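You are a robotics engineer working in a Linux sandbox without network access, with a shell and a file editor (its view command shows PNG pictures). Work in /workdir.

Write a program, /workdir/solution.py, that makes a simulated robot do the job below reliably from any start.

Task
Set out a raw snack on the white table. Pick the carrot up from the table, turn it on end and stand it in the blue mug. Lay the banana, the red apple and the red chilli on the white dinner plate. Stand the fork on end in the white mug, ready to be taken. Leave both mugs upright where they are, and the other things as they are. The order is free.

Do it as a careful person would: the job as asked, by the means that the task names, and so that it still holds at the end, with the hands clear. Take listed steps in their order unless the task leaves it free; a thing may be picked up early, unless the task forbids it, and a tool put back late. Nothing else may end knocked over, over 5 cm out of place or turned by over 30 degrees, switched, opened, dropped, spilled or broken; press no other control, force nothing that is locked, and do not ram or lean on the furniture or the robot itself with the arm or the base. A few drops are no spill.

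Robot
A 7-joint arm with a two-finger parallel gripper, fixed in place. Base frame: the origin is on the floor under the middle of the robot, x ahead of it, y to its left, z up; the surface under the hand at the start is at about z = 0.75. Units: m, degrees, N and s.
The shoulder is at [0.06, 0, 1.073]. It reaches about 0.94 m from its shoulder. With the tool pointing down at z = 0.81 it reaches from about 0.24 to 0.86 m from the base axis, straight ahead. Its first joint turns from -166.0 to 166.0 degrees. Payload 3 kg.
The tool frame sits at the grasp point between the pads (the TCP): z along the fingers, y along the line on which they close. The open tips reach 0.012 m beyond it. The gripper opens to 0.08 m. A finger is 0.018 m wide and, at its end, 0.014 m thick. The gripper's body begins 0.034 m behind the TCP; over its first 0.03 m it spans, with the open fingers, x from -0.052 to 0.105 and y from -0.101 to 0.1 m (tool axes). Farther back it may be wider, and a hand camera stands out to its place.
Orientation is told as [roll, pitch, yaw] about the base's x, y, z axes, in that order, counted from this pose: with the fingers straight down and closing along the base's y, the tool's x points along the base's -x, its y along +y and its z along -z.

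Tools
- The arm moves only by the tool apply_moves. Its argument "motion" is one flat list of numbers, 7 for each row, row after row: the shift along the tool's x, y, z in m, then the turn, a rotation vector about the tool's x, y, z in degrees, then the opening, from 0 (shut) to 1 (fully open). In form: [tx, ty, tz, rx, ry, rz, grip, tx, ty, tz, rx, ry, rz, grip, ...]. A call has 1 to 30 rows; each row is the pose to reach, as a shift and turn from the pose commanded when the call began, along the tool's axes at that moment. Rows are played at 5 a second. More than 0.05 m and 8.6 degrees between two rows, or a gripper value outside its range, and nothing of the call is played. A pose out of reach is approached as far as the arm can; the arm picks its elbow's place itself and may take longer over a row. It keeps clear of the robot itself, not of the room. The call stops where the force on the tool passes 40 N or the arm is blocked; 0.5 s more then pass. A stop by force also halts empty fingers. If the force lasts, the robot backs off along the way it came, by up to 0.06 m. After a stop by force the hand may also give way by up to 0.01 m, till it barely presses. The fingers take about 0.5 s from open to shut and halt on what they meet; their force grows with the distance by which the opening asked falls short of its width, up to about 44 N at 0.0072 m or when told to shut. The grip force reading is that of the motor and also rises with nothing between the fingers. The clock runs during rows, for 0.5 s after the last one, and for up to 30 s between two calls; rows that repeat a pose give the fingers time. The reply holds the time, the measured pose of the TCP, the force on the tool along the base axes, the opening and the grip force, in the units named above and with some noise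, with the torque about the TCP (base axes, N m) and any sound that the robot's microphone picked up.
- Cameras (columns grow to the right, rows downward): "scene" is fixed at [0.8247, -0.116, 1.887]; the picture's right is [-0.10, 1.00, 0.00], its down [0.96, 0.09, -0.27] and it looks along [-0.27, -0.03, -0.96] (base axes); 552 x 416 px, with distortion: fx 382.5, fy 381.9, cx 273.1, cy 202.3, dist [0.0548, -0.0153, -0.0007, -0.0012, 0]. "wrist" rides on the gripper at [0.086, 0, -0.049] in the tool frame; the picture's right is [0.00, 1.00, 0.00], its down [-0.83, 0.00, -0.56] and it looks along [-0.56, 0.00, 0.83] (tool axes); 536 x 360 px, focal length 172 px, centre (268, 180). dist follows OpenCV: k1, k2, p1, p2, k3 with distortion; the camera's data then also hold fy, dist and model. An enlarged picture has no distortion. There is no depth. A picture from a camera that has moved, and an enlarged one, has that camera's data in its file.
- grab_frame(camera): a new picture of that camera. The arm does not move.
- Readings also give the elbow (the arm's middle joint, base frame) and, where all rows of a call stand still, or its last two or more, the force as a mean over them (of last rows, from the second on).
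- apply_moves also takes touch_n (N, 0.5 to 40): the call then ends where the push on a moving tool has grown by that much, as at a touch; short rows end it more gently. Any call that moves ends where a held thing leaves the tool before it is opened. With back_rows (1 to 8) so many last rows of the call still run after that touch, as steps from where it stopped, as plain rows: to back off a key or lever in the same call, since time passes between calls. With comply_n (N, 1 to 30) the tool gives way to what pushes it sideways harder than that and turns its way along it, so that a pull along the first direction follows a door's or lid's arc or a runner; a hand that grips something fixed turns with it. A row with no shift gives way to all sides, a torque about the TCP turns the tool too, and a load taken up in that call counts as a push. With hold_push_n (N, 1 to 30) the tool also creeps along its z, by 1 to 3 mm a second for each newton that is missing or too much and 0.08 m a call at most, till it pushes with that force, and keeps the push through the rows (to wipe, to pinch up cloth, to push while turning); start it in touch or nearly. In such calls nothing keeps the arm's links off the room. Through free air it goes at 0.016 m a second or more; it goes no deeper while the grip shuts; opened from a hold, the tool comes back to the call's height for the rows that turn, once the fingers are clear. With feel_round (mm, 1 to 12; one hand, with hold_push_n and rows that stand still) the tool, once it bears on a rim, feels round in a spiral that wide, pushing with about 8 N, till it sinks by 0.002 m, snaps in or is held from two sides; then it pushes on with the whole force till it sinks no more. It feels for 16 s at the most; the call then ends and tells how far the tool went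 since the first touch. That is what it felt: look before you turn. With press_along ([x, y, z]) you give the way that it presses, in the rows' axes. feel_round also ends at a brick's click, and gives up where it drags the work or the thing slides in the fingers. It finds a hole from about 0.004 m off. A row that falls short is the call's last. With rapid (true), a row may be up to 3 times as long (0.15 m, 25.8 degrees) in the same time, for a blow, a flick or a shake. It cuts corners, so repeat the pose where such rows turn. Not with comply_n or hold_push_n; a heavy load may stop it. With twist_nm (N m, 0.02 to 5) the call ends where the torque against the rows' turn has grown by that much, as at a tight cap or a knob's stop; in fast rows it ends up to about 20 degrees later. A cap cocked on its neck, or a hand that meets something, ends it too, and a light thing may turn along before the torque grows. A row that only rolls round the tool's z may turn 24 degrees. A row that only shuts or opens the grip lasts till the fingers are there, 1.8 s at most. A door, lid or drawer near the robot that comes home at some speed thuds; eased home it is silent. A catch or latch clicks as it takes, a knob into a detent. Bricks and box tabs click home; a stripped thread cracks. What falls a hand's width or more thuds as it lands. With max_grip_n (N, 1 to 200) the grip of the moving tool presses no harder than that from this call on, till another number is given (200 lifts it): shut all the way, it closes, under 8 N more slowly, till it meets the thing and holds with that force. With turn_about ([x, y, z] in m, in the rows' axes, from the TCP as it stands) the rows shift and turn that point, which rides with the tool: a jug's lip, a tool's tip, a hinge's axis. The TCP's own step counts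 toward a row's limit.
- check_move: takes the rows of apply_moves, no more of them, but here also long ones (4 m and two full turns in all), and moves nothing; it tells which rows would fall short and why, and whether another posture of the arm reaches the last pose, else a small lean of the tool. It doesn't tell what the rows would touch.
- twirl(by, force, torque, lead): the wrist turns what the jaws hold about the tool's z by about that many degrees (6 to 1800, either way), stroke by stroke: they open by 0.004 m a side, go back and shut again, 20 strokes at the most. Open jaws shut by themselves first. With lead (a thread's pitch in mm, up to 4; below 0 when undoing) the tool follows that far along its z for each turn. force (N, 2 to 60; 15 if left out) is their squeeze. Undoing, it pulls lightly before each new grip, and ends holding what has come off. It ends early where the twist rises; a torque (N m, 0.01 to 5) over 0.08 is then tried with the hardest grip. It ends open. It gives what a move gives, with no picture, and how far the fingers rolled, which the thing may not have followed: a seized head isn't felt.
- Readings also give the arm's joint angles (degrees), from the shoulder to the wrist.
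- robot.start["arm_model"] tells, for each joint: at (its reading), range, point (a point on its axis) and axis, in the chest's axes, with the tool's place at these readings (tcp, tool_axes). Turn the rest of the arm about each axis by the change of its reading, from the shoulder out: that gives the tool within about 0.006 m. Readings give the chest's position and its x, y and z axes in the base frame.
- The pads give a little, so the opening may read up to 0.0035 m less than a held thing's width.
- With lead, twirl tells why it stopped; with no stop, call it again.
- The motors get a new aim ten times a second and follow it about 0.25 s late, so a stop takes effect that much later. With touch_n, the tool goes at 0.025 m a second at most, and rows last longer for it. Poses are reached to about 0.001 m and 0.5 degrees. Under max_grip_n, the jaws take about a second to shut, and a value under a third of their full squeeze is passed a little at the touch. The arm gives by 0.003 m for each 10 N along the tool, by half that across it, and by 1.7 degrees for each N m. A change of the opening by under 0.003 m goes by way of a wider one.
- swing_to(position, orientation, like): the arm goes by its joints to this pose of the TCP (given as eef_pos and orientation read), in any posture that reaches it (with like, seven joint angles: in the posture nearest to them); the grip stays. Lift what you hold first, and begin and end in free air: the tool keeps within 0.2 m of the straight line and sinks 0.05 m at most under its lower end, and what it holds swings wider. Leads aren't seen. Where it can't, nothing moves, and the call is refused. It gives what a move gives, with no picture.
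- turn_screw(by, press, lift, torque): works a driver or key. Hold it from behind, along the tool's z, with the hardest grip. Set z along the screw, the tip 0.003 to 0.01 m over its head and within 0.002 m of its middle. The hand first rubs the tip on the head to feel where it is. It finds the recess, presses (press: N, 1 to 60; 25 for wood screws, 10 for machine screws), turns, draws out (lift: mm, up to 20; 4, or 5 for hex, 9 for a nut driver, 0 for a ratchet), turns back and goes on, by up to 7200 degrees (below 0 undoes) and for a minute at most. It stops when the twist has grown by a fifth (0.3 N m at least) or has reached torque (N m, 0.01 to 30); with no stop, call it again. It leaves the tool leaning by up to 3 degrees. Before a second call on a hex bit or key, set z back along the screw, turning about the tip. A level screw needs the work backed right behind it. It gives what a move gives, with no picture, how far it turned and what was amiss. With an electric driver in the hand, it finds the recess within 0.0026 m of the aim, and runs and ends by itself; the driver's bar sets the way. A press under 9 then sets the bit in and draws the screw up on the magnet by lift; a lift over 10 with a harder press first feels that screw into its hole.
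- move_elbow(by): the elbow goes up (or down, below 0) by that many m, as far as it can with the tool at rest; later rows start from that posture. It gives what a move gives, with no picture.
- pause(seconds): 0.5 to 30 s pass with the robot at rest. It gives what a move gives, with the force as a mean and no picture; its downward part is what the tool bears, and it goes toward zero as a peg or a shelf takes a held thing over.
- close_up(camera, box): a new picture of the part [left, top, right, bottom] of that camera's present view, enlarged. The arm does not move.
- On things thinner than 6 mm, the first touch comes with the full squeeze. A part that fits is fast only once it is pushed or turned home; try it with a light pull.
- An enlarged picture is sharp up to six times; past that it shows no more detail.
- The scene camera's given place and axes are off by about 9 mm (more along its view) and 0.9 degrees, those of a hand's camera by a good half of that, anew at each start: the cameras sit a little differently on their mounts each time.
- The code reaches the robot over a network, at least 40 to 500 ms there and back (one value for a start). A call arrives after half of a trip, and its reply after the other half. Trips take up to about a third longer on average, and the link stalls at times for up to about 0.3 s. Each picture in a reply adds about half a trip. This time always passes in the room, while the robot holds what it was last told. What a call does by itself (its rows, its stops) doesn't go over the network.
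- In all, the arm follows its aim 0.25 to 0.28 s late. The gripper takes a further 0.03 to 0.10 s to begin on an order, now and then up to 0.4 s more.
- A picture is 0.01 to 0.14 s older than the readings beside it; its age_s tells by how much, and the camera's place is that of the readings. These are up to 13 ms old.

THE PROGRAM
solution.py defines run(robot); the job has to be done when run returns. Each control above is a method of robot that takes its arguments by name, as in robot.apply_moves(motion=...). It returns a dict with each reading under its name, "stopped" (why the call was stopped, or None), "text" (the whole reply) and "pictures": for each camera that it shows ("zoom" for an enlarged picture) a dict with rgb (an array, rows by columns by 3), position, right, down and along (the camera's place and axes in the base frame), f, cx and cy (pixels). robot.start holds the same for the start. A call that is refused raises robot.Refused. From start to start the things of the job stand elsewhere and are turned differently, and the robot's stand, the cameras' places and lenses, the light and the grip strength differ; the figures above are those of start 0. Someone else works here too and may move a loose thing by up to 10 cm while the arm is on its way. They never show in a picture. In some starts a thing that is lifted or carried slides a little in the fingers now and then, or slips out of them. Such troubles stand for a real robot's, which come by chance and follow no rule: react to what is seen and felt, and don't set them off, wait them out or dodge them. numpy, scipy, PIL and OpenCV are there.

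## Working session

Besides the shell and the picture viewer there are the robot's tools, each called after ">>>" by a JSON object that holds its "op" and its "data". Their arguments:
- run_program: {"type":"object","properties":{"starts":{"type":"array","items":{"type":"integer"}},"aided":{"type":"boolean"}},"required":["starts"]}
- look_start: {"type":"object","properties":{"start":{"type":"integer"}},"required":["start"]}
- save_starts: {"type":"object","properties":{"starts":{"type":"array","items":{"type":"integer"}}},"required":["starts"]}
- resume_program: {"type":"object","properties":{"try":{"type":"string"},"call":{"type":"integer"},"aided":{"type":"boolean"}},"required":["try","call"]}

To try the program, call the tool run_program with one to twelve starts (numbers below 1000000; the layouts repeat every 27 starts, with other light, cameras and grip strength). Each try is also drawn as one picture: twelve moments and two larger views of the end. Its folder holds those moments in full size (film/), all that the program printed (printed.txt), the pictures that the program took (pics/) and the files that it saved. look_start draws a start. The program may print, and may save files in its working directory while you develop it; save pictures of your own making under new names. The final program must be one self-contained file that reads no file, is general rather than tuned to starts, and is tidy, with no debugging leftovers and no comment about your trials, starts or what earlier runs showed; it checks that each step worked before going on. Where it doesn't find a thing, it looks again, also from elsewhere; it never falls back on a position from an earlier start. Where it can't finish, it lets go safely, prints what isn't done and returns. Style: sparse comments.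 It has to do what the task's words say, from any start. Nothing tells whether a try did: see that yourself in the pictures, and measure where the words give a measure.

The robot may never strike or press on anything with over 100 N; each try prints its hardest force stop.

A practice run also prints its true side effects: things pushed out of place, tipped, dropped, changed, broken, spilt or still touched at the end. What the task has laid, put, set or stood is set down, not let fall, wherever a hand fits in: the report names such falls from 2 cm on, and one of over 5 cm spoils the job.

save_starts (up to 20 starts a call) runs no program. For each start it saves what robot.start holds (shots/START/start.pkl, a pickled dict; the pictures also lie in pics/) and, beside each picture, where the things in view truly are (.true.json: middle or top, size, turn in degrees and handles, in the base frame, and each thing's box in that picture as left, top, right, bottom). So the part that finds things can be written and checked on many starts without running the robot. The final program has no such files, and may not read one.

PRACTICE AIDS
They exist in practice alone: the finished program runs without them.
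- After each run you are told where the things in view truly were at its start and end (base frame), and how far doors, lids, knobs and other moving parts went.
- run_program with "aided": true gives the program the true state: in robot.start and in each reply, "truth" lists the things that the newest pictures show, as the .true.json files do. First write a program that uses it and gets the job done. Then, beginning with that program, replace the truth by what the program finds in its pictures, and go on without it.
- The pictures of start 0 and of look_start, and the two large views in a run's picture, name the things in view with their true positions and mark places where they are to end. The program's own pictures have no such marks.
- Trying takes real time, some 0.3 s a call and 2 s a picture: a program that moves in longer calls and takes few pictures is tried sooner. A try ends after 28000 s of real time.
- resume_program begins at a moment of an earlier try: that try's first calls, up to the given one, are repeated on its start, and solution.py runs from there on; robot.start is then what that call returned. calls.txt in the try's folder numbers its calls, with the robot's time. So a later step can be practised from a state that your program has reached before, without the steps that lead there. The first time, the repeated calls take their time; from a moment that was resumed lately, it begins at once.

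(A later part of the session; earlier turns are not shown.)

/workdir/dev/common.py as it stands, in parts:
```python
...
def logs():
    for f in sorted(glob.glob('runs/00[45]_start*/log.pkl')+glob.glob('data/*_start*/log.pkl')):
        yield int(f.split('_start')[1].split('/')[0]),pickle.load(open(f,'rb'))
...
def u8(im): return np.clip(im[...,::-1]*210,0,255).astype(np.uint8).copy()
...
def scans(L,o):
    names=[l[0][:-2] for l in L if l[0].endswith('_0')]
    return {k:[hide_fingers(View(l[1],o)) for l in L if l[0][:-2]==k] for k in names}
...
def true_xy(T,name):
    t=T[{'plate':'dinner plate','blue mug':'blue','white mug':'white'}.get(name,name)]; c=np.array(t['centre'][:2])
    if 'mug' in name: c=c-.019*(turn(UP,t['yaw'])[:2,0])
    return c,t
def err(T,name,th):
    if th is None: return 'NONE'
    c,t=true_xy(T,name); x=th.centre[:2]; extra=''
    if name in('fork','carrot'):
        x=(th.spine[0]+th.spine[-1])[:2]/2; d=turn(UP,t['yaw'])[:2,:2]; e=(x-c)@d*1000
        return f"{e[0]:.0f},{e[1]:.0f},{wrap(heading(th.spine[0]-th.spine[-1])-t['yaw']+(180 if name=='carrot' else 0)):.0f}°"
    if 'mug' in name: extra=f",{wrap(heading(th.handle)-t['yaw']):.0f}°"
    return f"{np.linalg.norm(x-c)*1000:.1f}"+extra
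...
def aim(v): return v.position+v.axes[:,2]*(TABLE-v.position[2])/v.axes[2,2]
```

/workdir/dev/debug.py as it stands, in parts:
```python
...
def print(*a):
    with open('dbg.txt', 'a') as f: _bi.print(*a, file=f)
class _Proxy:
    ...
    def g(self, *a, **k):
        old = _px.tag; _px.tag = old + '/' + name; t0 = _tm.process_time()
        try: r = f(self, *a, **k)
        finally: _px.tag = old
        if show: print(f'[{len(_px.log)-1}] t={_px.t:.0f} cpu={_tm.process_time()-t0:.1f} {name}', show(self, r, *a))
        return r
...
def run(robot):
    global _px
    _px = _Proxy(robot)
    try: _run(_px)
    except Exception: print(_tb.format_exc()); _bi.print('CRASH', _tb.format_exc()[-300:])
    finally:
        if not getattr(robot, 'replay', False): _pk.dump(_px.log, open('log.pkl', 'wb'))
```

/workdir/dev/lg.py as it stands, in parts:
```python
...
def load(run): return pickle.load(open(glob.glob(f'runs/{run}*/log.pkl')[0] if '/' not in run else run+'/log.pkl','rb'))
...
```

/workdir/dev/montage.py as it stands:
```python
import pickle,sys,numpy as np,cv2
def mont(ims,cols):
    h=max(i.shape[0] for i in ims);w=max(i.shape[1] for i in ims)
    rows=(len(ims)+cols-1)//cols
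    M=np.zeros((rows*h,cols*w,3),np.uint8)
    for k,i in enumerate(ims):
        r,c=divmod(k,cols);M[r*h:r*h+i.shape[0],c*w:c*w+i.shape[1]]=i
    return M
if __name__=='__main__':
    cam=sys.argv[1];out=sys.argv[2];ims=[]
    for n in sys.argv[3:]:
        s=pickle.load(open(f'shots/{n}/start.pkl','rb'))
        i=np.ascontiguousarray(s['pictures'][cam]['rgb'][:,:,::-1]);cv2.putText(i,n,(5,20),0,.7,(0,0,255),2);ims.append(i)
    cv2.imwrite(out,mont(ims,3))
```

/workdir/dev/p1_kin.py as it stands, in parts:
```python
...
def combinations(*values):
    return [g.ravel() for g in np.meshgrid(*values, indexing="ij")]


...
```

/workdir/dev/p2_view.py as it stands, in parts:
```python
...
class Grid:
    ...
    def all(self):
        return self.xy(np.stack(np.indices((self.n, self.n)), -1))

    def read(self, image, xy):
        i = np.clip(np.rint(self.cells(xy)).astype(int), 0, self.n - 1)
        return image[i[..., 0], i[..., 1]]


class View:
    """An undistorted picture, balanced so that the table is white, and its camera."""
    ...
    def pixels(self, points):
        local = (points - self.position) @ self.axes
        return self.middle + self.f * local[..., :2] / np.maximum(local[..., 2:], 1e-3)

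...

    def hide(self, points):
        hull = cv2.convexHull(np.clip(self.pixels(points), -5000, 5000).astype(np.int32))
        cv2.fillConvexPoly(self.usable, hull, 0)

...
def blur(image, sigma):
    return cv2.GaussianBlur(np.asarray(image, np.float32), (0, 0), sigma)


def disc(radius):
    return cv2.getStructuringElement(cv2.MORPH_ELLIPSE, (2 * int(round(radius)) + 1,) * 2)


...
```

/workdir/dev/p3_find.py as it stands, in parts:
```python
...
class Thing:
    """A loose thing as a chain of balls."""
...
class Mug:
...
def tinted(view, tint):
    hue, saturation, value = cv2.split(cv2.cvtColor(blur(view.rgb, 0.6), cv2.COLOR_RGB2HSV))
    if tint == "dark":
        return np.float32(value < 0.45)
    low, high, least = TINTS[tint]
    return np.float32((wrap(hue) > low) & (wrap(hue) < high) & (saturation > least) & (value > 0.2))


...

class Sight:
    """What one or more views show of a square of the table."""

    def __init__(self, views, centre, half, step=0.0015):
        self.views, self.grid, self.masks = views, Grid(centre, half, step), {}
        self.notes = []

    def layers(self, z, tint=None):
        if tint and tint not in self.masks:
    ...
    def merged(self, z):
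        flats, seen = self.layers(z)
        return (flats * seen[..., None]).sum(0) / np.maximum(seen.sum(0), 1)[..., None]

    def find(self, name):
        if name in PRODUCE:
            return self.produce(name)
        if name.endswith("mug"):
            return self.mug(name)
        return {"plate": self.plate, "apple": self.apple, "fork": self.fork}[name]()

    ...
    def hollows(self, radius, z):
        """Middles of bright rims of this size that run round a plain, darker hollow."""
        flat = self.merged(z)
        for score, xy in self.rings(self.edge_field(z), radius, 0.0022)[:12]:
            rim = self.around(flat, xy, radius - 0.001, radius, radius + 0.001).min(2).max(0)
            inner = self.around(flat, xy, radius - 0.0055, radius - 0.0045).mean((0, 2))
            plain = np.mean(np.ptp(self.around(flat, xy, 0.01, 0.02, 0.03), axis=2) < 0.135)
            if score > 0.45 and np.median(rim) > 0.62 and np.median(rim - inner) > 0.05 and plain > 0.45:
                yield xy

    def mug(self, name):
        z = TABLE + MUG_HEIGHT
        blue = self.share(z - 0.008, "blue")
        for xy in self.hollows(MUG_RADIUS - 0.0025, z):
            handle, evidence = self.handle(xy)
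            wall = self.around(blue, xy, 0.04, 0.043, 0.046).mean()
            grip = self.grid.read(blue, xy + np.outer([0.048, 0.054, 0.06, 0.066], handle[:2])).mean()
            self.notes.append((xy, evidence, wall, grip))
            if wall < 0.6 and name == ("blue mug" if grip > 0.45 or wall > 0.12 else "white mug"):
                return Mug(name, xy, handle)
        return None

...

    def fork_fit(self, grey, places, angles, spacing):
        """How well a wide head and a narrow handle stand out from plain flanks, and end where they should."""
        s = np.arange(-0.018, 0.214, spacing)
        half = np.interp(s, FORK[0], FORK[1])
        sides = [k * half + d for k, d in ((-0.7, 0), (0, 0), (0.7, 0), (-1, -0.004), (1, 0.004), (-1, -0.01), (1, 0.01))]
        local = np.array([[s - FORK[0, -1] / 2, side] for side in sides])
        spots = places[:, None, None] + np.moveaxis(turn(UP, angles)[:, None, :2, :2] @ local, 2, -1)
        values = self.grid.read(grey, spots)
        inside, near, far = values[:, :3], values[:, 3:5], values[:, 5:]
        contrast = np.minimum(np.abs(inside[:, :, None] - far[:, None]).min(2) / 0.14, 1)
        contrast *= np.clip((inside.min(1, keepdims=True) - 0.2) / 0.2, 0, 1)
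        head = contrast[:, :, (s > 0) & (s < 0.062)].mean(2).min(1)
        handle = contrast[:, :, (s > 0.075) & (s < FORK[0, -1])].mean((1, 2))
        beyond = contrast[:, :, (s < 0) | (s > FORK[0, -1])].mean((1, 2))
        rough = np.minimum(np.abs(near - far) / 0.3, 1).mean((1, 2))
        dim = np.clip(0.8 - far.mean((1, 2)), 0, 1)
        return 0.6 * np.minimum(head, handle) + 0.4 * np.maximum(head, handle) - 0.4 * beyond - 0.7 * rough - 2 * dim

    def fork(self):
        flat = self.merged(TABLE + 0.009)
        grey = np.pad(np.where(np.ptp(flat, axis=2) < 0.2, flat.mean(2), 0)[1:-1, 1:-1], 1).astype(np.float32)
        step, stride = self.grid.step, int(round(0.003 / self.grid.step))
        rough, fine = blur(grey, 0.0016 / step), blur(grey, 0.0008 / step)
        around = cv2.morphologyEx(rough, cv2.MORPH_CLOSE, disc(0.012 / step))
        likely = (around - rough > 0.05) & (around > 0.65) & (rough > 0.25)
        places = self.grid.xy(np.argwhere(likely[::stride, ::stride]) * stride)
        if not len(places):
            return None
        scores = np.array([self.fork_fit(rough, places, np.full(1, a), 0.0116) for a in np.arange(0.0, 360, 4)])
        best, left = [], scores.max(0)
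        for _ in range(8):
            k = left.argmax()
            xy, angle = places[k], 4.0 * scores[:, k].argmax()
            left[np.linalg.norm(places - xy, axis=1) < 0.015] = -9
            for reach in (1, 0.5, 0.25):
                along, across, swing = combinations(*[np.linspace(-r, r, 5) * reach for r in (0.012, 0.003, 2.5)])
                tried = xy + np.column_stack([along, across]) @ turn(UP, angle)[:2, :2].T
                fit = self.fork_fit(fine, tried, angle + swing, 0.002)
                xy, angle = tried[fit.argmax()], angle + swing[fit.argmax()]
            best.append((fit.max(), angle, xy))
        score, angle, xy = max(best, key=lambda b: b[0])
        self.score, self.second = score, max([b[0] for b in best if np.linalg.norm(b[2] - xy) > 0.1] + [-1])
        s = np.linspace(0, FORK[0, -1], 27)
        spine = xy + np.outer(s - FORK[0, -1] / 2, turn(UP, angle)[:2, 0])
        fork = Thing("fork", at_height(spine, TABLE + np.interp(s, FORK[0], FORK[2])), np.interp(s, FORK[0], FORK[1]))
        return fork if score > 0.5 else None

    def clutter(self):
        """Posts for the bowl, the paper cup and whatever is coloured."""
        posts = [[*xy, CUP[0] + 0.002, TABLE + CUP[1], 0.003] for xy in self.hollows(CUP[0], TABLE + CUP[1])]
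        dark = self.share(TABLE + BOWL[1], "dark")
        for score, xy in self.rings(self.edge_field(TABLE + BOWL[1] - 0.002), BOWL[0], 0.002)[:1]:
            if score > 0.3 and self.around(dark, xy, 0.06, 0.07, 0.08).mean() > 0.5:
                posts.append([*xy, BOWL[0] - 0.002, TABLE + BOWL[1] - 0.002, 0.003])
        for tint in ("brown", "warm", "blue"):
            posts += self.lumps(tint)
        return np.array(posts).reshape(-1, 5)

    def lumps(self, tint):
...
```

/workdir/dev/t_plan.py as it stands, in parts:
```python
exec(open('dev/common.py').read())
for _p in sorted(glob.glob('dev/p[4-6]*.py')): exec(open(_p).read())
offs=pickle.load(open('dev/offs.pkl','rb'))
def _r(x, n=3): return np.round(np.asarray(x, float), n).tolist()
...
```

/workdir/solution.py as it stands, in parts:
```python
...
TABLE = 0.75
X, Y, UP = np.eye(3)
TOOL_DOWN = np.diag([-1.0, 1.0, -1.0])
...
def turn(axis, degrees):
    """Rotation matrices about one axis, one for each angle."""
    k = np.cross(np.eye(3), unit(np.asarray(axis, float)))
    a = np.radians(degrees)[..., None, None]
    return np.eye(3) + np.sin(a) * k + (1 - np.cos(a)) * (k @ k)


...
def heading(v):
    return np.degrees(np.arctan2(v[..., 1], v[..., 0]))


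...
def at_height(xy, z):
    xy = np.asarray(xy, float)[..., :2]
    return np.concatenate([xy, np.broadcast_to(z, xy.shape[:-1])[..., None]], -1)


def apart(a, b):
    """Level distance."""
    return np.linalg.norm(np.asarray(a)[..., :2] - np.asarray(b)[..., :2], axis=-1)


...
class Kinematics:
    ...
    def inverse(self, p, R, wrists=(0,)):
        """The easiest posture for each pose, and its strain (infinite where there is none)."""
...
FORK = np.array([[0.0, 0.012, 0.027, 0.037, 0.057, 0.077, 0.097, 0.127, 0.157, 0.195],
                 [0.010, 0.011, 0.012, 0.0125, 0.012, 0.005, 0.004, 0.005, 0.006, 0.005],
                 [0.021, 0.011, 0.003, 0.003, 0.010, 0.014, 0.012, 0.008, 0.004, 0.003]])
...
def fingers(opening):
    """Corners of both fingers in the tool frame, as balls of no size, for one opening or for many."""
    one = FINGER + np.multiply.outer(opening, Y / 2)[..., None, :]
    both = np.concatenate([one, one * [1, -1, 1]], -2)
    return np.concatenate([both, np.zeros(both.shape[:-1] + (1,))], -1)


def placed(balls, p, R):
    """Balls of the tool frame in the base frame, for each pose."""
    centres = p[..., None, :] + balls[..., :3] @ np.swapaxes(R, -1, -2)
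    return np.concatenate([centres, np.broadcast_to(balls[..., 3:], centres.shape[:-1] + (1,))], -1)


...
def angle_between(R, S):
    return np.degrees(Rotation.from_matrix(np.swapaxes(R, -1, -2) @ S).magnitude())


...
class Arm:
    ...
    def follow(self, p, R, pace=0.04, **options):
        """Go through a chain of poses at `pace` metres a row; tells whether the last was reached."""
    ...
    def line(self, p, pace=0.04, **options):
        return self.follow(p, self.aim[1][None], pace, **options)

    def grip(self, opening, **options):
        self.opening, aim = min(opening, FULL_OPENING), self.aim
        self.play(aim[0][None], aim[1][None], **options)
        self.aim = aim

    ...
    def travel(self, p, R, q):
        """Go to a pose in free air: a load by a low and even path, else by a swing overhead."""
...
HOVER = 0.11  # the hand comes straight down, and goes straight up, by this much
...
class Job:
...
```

View /workdir/view/a.png

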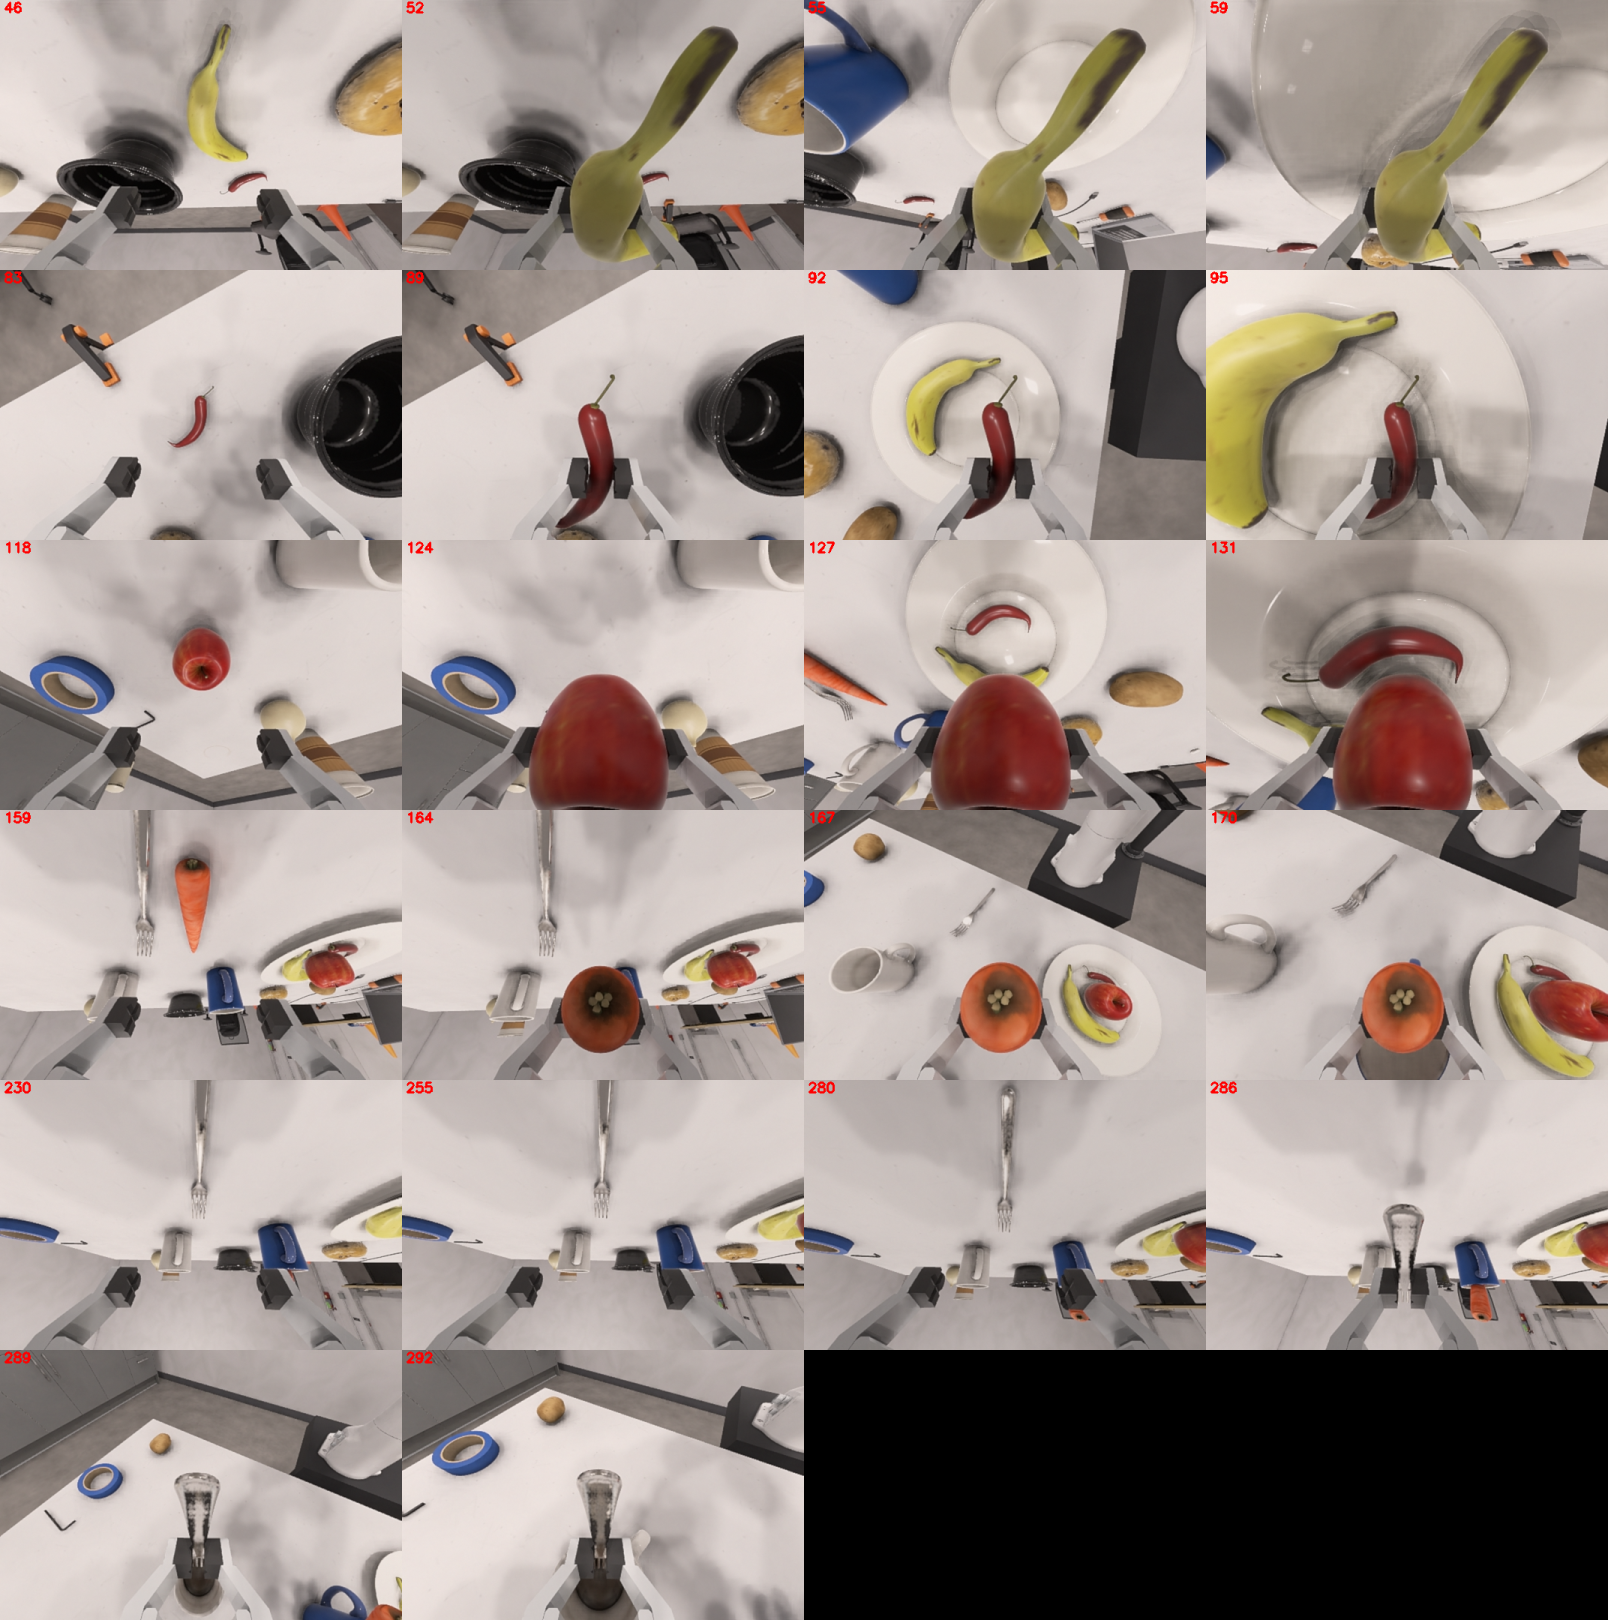

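```bash
cd /workdir; cat > dev/x3.py <<'E'
def run(robot):
    job=Job(robot); arm=job.arm
    def truth():
        r=robot.grab_frame(camera='wrist'); return [t for t in r['truth'] if t['name']=='fork']
    t=[t for t in robot.start['truth'] if t['name']=='fork'][0]
    for s,alpha,F,gap in [(.115,28,40,.002),(.115,0,40,.002),(.115,14,40,.002),(.125,21,40,.002),(.135,21,40,.002),(.135,21,15,.002),(.115,28,15,.002),(.115,28,40,.0005),(.15,21,40,.002),(.135,-35,40,.002)]:
        d=turn(UP,t['yaw'])[:,0]; mid=at_height(np.array(t['centre'])+d*(.0975-s),TABLE+np.interp(s,FORK[0],FORK[2]))
        R=turn(UP,heading(-d)+180)@TOOL_DOWN@turn(Y,-float(alpha))
        if alpha<0: R=turn(UP,heading(-d))@TOOL_DOWN@turn(Y,-float(alpha))
        tips=placed(fingers(.03),mid,R); back=(TABLE+gap-tips[:,2]).max()/-R[2,2]; p=mid-back*R[:,2]
        q,c=arm.model.inverse((p+HOVER*UP)[None],R[None],(0,70,-70))
        if apart(arm.p,p)>.05 or angle_between(arm.R,R)>60: arm.travel(p+HOVER*UP,R,q[0])
        else: arm.follow(p+.06*UP,R[None])
        arm.grip(.03); arm.line(p+.02*UP); ok=arm.line(p,.005,touch_n=4); z=arm.p[2]-p[2]
        arm.grip(0,max_grip_n=F); w=[arm.width]
        for h in (.005,.02,.05):
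            arm.line(p+h*UP,.01); w.append(arm.width)
        T=truth(); robot.pause(seconds=3); T2=truth()
        print(s,alpha,F,gap,ok,round(z,4),'back',round(back,4),w,[(x['centre'],x['tilt'],x['foot_top_z']) for x in T+T2])
        arm.line(p+.001*UP,.01); arm.grip(.03); arm.line(p+.1*UP); t=(truth() or [t])[0]
E
(cat dev/p[1-6]_*.py dev/x3.py; echo; echo "_HOOKS = ''"; cat dev/debug.py) > solution.py
```

```text
(no output)
```

>>> {"op": "run_program", "data": {"starts": [0], "aided": true}}

```text
start 0: the program ran to its end; ended at 264 s after 153 calls; force stops 0; side effects: none; picture: runs/008_start0/film.png
truly, at the start (base frame, m): carrot middle [0.397, -0.149, 0.766], turned -167.0 degrees; mug middle [0.549, -0.046, 0.797], turned -164.0 degrees; banana middle [0.745, 0.042, 0.766]; dinner plate middle [0.45, 0.16, 0.762], turned 0.0 degrees; apple middle [0.639, -0.445, 0.783], turned 43.0 degrees; chilli middle [0.906, 0.099, 0.759], turned -60.0 degrees; fork middle [0.376, -0.214, 0.761], turned -4.0 degrees; mug middle [0.596, -0.279, 0.797], turned 163.0 degrees; potato middle [0.35, -0.599, 0.774], turned 0.0 degrees
truly, at the end (base frame, m): carrot middle [0.398, -0.148, 0.766], turned -168.0 degrees; mug middle [0.549, -0.046, 0.797], turned -164.0 degrees; banana middle [0.745, 0.042, 0.766]; dinner plate middle [0.45, 0.16, 0.762], turned 0.0 degrees; apple middle [0.639, -0.445, 0.783], turned 43.0 degrees; chilli middle [0.906, 0.099, 0.759], turned -60.0 degrees; fork middle [0.377, -0.215, 0.761], turned -4.0 degrees; mug middle [0.596, -0.279, 0.797], turned 163.0 degrees; potato middle [0.35, -0.599, 0.774], turned 0.0 degrees
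```

```bash
cd /workdir; cat runs/008_start0/dbg.txt; ls runs/008_start0
```

```text
0.115 28 40 0.002 True -0.0 back 0.0082 [0.0076, 0.0076, 0.0076, 0.0076] [([0.376, -0.213, 0.812], 0, [0.8, 0.823]), ([0.376, -0.213, 0.812], 0, [0.8, 0.823])]
0.115 0 40 0.002 True -0.0004 back 0.0044 [0.0074, 0.0074, 0.0074, 0.0074] [([0.376, -0.216, 0.811], 0, [0.8, 0.822]), ([0.376, -0.216, 0.811], 0, [0.8, 0.822])]
0.115 14 40 0.002 True -0.0002 back 0.0064 [0.0074, 0.0074, 0.0074, 0.0074] [([0.378, -0.216, 0.811], 1, [0.8, 0.822]), ([0.378, -0.216, 0.811], 1, [0.8, 0.822])]
0.125 21 40 0.002 True 0.0004 back 0.0087 [0.0079, 0.0079, 0.0079, 0.0079] [([0.378, -0.215, 0.81], 0, [0.799, 0.822]), ([0.378, -0.215, 0.81], 0, [0.799, 0.822])]
0.135 21 40 0.002 True 0.0009 back 0.0102 [0.0082, 0.0082, 0.0082, 0.0082] [([0.378, -0.215, 0.81], 0, [0.799, 0.822]), ([0.378, -0.215, 0.81], 0, [0.799, 0.822])]
0.135 21 15 0.002 True 0.0005 back 0.0102 [0.009, 0.009, 0.009, 0.009] [([0.379, -0.215, 0.811], 0, [0.8, 0.822]), ([0.379, -0.215, 0.811], 0, [0.799, 0.822])]
0.115 28 15 0.002 True 0.0008 back 0.0082 [0.0072, 0.0072, 0.0072, 0.0072] [([0.379, -0.215, 0.81], 0, [0.799, 0.821]), ([0.379, -0.215, 0.81], 0, [0.8, 0.821])]
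0.115 28 40 0.0005 True 0.0002 back 0.0065 [0.0077, 0.0077, 0.0077, 0.0077] [([0.378, -0.214, 0.81], 0, [0.799, 0.821]), ([0.378, -0.214, 0.81], 0, [0.799, 0.821])]
0.15 21 40 0.002 True -0.0 back 0.0123 [0.0094, 0.0094, 0.0094, 0.0094] [([0.379, -0.214, 0.811], 0, [0.8, 0.822]), ([0.379, -0.214, 0.811], 0, [0.799, 0.822])]
0.135 -35 40 0.002 True 0.0001 back 0.0123 [0.0086, 0.0086, 0.0086, 0.0086] [([0.377, -0.215, 0.81], 0, [0.799, 0.821]), ([0.377, -0.214, 0.81], 0, [0.799, 0.822])]
calls.txt
dbg.txt
film
film.png
pics
printed.txt
solution.py
```

```bash
cd /workdir; sed -i "s/if not getattr(robot, 'replay', False): _pk.dump/if type(robot).__name__ != 'Replay': _pk.dump/" dev/debug.py; ls runs/007_start0/pics/*zoom.png | tail -42 | xargs -n1 basename | tr '\n' ' '; cat runs/007_start0/pics/$(ls runs/007_start0/pics | grep zoom.json | tail -1) | head -c 600; python3 - <<'E'
import sys,cv2,glob
sys.path.insert(0,'/workdir/dev'); from montage import mont
fs=[f for f in sorted(glob.glob('/workdir/runs/007_start0/pics/*zoom.png')) if int(f.split('/')[-1][:3])>170]
M=mont([cv2.imread(f) for f in fs[:3]+fs[-3:]],3); cv2.imwrite('/workdir/view/a.png',M)
E
```

```text
138_zoom.png 140_zoom.png 142_zoom.png 144_zoom.png 146_zoom.png 149_zoom.png 151_zoom.png 153_zoom.png 155_zoom.png 177_zoom.png 179_zoom.png 181_zoom.png 187_zoom.png 189_zoom.png 191_zoom.png 196_zoom.png 199_zoom.png 201_zoom.png 206_zoom.png 208_zoom.png 210_zoom.png 216_zoom.png 218_zoom.png 220_zoom.png 222_zoom.png 224_zoom.png 227_zoom.png 241_zoom.png 243_zoom.png 245_zoom.png 248_zoom.png 250_zoom.png 252_zoom.png 266_zoom.png 268_zoom.png 270_zoom.png 273_zoom.png 275_zoom.png 277_zoom.png 300_zoom.png 302_zoom.png 304_zoom.png {"position": [0.6649, -0.3144, 1.1404], "right": [-0.8656, 0.5008, 0.0012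], "down": [0.4918, 0.8495, 0.1912], "along": [0.0948, 0.166, -0.9815], "f": 256.8, "cx": 268.0, "cy": 269.5, "age_s": 0.12}
```

View /workdir/view/a.png

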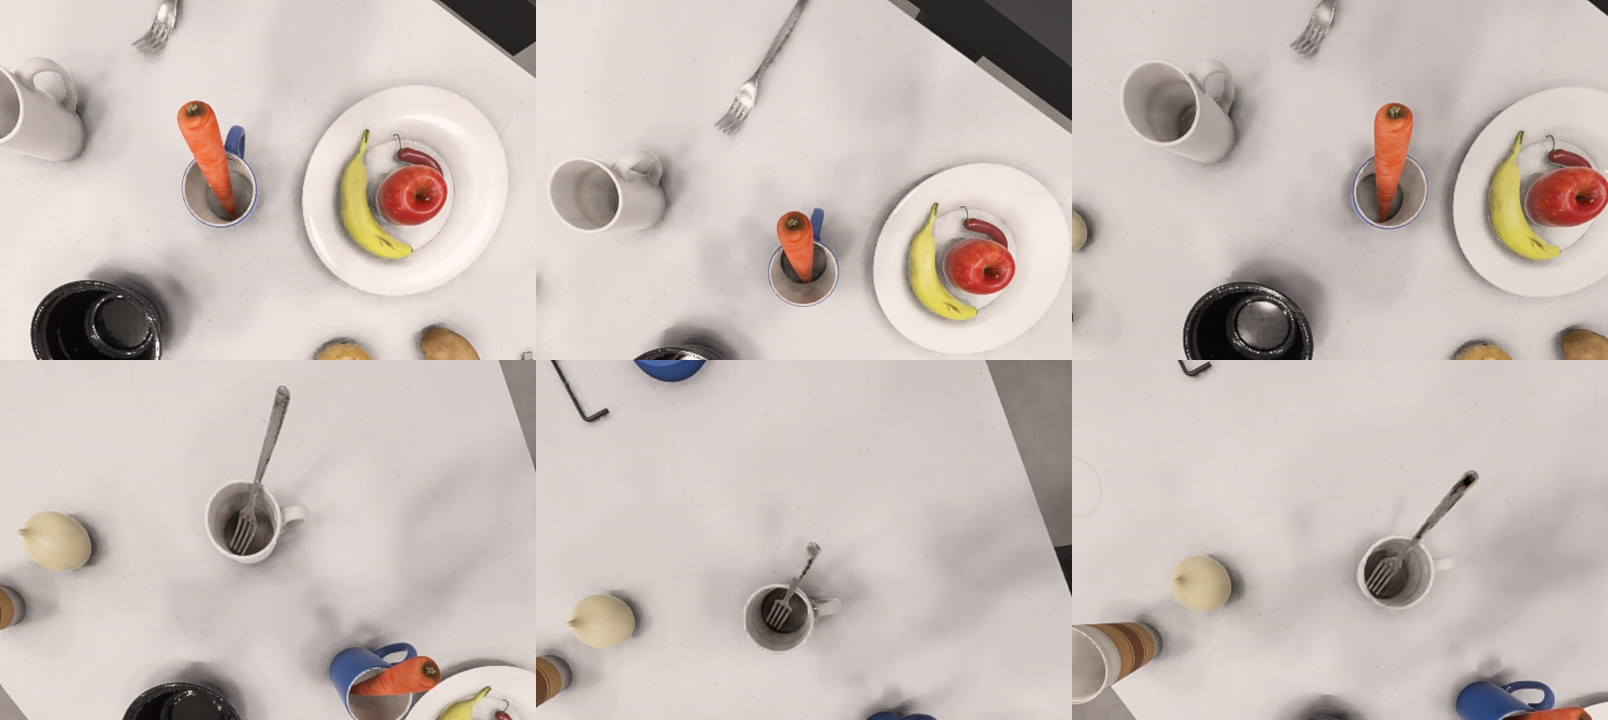

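```bash
cd /workdir; python3 - <<'E'
s=open('dev/p2_view.py').read()
s=s.replace('''    def hide(self, points):''','''    def read(self, image, points):
        """An image's values where these points appear, and whether they are in view."""
        u, v = np.moveaxis(self.pixels(points), -1, 0)
        return ndimage.map_coordinates(image, [v, u], order=1), ndimage.map_coordinates(self.usable, [v, u], order=0) > 0

    def hide(self, points):''')
open('dev/p2_view.py','w').write(s)

s=open('dev/p3_find.py').read()
a=s.index('    def fork_fit('); b=s.index('    def clutter(self):')
s=s[:a]+'''    def fork(self):
        """A rough search on the level plane, then a close fit of the fork's shape in each view."""
        step, stride = self.grid.step, int(round(0.003 / self.grid.step))
        rough = blur(np.pad(greyness(self.merged(TABLE + 0.009))[1:-1, 1:-1], 1), 0.0016 / step)
        around = cv2.morphologyEx(rough, cv2.MORPH_CLOSE, disc(0.012 / step))
        likely = (around - rough > 0.05) & (around > 0.65) & (rough > 0.25)
        places = self.grid.xy(np.argwhere(likely[::stride, ::stride]) * stride)
        if not len(places):
            return None

        def on_plane(points):
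            return self.grid.read(rough, points), self.grid.read(rough, points) > 0

        scores = np.array([fork_fit(on_plane, places, np.full(1, a), 0.0116) for a in np.arange(0.0, 360, 4)])
        left, fits = scores.max(0), []
        for _ in range(6):
            k = left.argmax()
            left[apart(places, places[k]) < 0.02] = -9
            fits.append(self.fork_near(places[k], 4.0 * scores[:, k].argmax()))
        self.score, fork = max(fits, key=lambda fit: fit[0])
        self.second = max([f[0] for f in fits if apart(f[1].centre, fork.centre) > 0.1] + [-1])
        return fork if self.score > 0.5 else None

    def fork_near(self, xy, angle):
        """The fork that fits best near a middle and a heading, with its score."""
        greys = [blur(greyness(view.rgb), 0.6) for view in self.views]
        for reach in (1, 0.5, 0.25, 0.12):
            along, across, swing = combinations(*[np.linspace(-r, r, 5) * reach for r in (0.012, 0.004, 3)])
            tried = xy + np.column_stack([along, across]) @ turn(UP, angle)[:2, :2].T
            fits = [fork_fit(lambda points: view.read(grey, points), tried, angle + swing, 0.003)
                    for view, grey in zip(self.views, greys)]
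            fit = np.mean(sorted(fits, key=np.max)[len(fits) // 3:], 0)
            xy, angle = tried[fit.argmax()], angle + swing[fit.argmax()]
        s = np.linspace(0, FORK[0, -1], 27)
        spine = xy + np.outer(s - FORK[0, -1] / 2, turn(UP, angle)[:2, 0])
        return fit.max(), Thing("fork", at_height(spine, TABLE + np.interp(s, FORK[0], FORK[2])), np.interp(s, FORK[0], FORK[1]))

    def standing(self, name, mug):
        """How clearly all views show the carrot or the fork rising out of a mug's mouth, from 0 to 1."""
        bearing, out, lean, veer = combinations(np.arange(0.0, 360, 6), [0.01, 0.02, 0.028], np.arange(4.0, 45, 4), np.arange(-60.0, 61, 12))
        mouth = mug.centre + out[:, None] * turn(UP, bearing)[:, :, 0]
        way = (turn(UP, bearing + veer) @ turn(Y, lean))[:, :, 2]
        rise = np.linspace(-0.02, 0.05, 10) if name == "carrot" else np.linspace(0.015, 0.08, 10)
        points, shares = mouth[:, None] + rise[:, None] * way[:, None], []
        for view in self.views:
            grey = blur(greyness(view.rgb), 0.7)
            streaks = cv2.morphologyEx(grey, cv2.MORPH_BLACKHAT, disc(11)) * (grey > 0.15)
            marks = tinted(view, "warm") if name == "carrot" else blur(np.minimum(streaks / 0.15, 1), 1.5)
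            shares.append(view.read(marks, points)[0].mean(1))
        return np.min(shares, 0).max()

'''+s[b:]
s=s.replace('''class Sight:''','''def greyness(rgb):
    """Brightness of what has no colour, and 0 elsewhere."""
    return np.where(np.ptp(rgb, axis=2) < 0.2, rgb.mean(2), 0).astype(np.float32)


def fork_fit(read, places, angles, spacing):
    """How well a wide head and a narrow handle stand out from plain flanks, and end where they should."""
    s = np.arange(-0.018, 0.214, spacing)
    half = np.interp(s, FORK[0], FORK[1])
    sides = [k * half + d for k, d in ((-0.7, 0), (0, 0), (0.7, 0), (-1, -0.003), (1, 0.003), (-1, -0.01), (1, 0.01))]
    local = np.array([[s - FORK[0, -1] / 2, side] for side in sides])
    spots = places[:, None, None] + np.moveaxis(turn(UP, angles)[:, None, :2, :2] @ local, 2, -1)
    values, seen = read(at_height(spots, TABLE + np.interp(s, FORK[0], FORK[2])))
    inside, near, far, seen = values[:, :3], values[:, 3:5], values[:, 5:], seen.all(1, keepdims=True)

    def mean(terms, part=True):
        """Mean over the seen stations of a part; a part that is mostly unseen counts for less."""
        return (terms * seen * part).sum(2) / np.maximum((seen * part).sum(2), 0.7 * np.sum(part & np.isfinite(s)))

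    contrast = np.minimum(np.abs(inside[:, :, None] - far[:, None]).min(2) / 0.14, 1)
    contrast *= np.clip((inside.min(1, keepdims=True) - 0.1) / 0.2, 0, 1)
    head = mean(contrast, (s > 0) & (s < 0.062)).min(1)
    handle = mean(contrast, (s > 0.075) & (s < FORK[0, -1])).mean(1)
    beyond = mean(contrast, (s < 0) | (s > FORK[0, -1])).mean(1)
    rough = mean(np.minimum(np.abs(near - far) / 0.3, 1)).mean(1)
    dim = np.maximum(mean(0.72 - far).mean(1), 0)
    return 0.6 * np.minimum(head, handle) + 0.4 * np.maximum(head, handle) - 0.4 * beyond - 0.7 * rough - 2 * dim


class Sight:''')
s=s.replace('''            plain = np.mean(np.ptp(self.around(flat, xy, 0.01, 0.02, 0.03), axis=2) < 0.135)
''','''            red, green, blue = np.moveaxis(self.around(flat, xy, 0.01, 0.02, 0.03), -1, 0)
            plain = np.mean((np.abs(green - blue) < 0.1) & (np.abs(red - green) < 0.2))
            self.hnotes.append((xy, score, np.median(rim), np.median(rim - inner), plain))
''').replace("self.notes = []","self.notes, self.hnotes = [], []")
open('dev/p3_find.py','w').write(s)
E
cat >> dev/common.py <<'E'
def pic(f):
    d=json.load(open(f[:-4]+'.json')); d['rgb']=cv2.imread(f)[...,::-1]; return d
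E
cat > dev/t_f3.py <<'E'
exec(open('dev/common.py').read())
offs=pickle.load(open('dev/offs.pkl','rb')); np.set_printoptions(precision=2,suppress=True)
for n,L in logs():
    S=scans(L,offs[n]); T=truth(n); keys=list(S); t0=time.time()
    s=Sight(S[keys[6]],true_xy(T,'fork')[0],.27); th=s.fork(); t1=time.time()-t0
    out=[]
    for k,m,nm in((1,'blue mug','carrot'),(7,'white mug','fork')):
        s2=Sight(S[keys[k]],true_xy(T,m)[0],.27); g=s2.find(m); out+=[err(T,m,g),round(float(s2.standing(nm,g)),2)]
    H=[]
    for k in keys:
        s2=Sight(S[k],aim(S[k][0]),.27); list(s2.hollows(.0365,.845)); H+=[np.array(h[1:]) for h in s2.hnotes if min(apart(h[0],true_xy(T,m)[0]) for m in('blue mug','white mug'))>.02 and h[1]>.45 and h[2]>.62 and h[3]>.05]
    print(n,err(T,'fork',th),round(s.score,2),round(s.second,2),round(t1,1),out,H)
o=np.array([1.1,-1.6,13.1,6.4,-1.8,-14.9])/1000; P='runs/007_start0/pics/'
for fs,m,nm,xy in(([177,179,181],'blue mug','carrot',[.566,-.041]),([300,302,304],'white mug','fork',[.607,-.29])):
    s=Sight([View(pic(P+f'{f}_zoom.png'),o) for f in fs],xy,.27); g=s.find(m); print(g and g.centre,s.hnotes[0],s.standing(nm,Mug(m,xy,X)))
for f in(159,230,255,280):
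    s=Sight([View(pic(P+f'{f}_wrist.png'),o)],[.376,-.214],.2,.001); sc,th=s.fork_near(np.array([.376,-.214]),176.); print(f,sc,err(truth(0),'fork',th))
E
python3 dev/t_f3.py
```

```text
0 1,1,1° 0.7 0.34 6.3 ['1.8,2°', 0.0, '1.5,-1°', 0.34] []
5 1,1,1° 0.68 0.31 4.9 ['1.6,0°', 0.0, '1.0,2°', 0.23] []
10 -18,-3,1° 0.56 0.28 4.0 ['1.1,1°', 0.0, '2.4,3°', 0.31] []
11 -0,2,0° 0.63 0.39 4.6 ['2.0,0°', 0.0, '1.6,0°', 0.31] []
12 -0,2,0° 0.71 0.27 5.0 ['1.8,0°', 0.0, '0.9,-1°', 0.27] []
14 2,0,1° 0.63 0.3 6.4 ['1.4,-1°', 0.0, '0.9,0°', 0.32] []
2 1,-0,1° 0.68 0.0 5.4 ['1.8,1°', 0.0, '1.6,1°', 0.2] []
20 1,2,-1° 0.69 0.3 5.4 ['1.6,0°', 0.0, '1.7,-2°', 0.34] []
23 2,-3,-1° 0.66 0.4 3.6 ['1.8,-1°', 0.0, '0.8,-1°', 0.22] [array([0.45, 0.72, 0.05, 0.18])]
25 1,4,-0° 0.73 0.35 5.4 ['0.8,-1°', 0.0, '1.6,-1°', 0.25] []
[ 0.57 -0.04  0.84] (array([ 0.57, -0.04]), np.float32(0.6678946), np.float64(0.8581791321436564), np.float64(0.31210243039660984), np.float64(0.6777777777777778)) 1.0
[ 0.61 -0.29  0.84] (array([ 0.61, -0.29]), np.float32(0.8089648), np.float64(0.9441863695780437), np.float64(0.4458537830246819), np.float64(1.0)) 0.87523204
159 0.687518835208573 -4,4,-0°
230 0.6429887073555273 -12,-1,-1°
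255 0.6394838784276168 -7,-2,2°
280 0.6456077337320172 -18,-3,3°
```

```bash
cd /workdir; cat > dev/t_f4.py <<'E'
exec(open('dev/common.py').read())
offs=pickle.load(open('dev/offs.pkl','rb')); ims=[]
for n,L in logs():
    if n not in(10,25,23): continue
    S=scans(L,offs[n]); T=truth(n); keys=list(S); c,t=true_xy(T,'fork')
    s=Sight(S[keys[6]],c,.27); th=s.fork()
    d=turn(UP,t['yaw'])[:,0]; ss=np.linspace(0,.195,27); tr=at_height(c+np.outer(.0975-ss,d[:2]),TABLE+np.interp(ss,FORK[0],FORK[2]))
    for v in s.views:
        m=v.pixels(tr).mean(0); k=3; A=np.float32([[k,0,250-k*m[0]],[0,k,250-k*m[1]]]); im=cv2.warpAffine(u8(v.rgb),A,(500,500),flags=cv2.INTER_CUBIC)
        for P,col in((tr,(0,200,0)),(th.spine,(0,0,255))):
            for p in (v.pixels(P)-m)[[0,4,8,13,18,22,26]]*k+250: cv2.circle(im,tuple(map(int,p)),2,col,-1)
        ims.append(im)
cv2.imwrite('view/a.png',mont(ims,3))
E
python3 dev/t_f4.py
```

```text
(no output)
```

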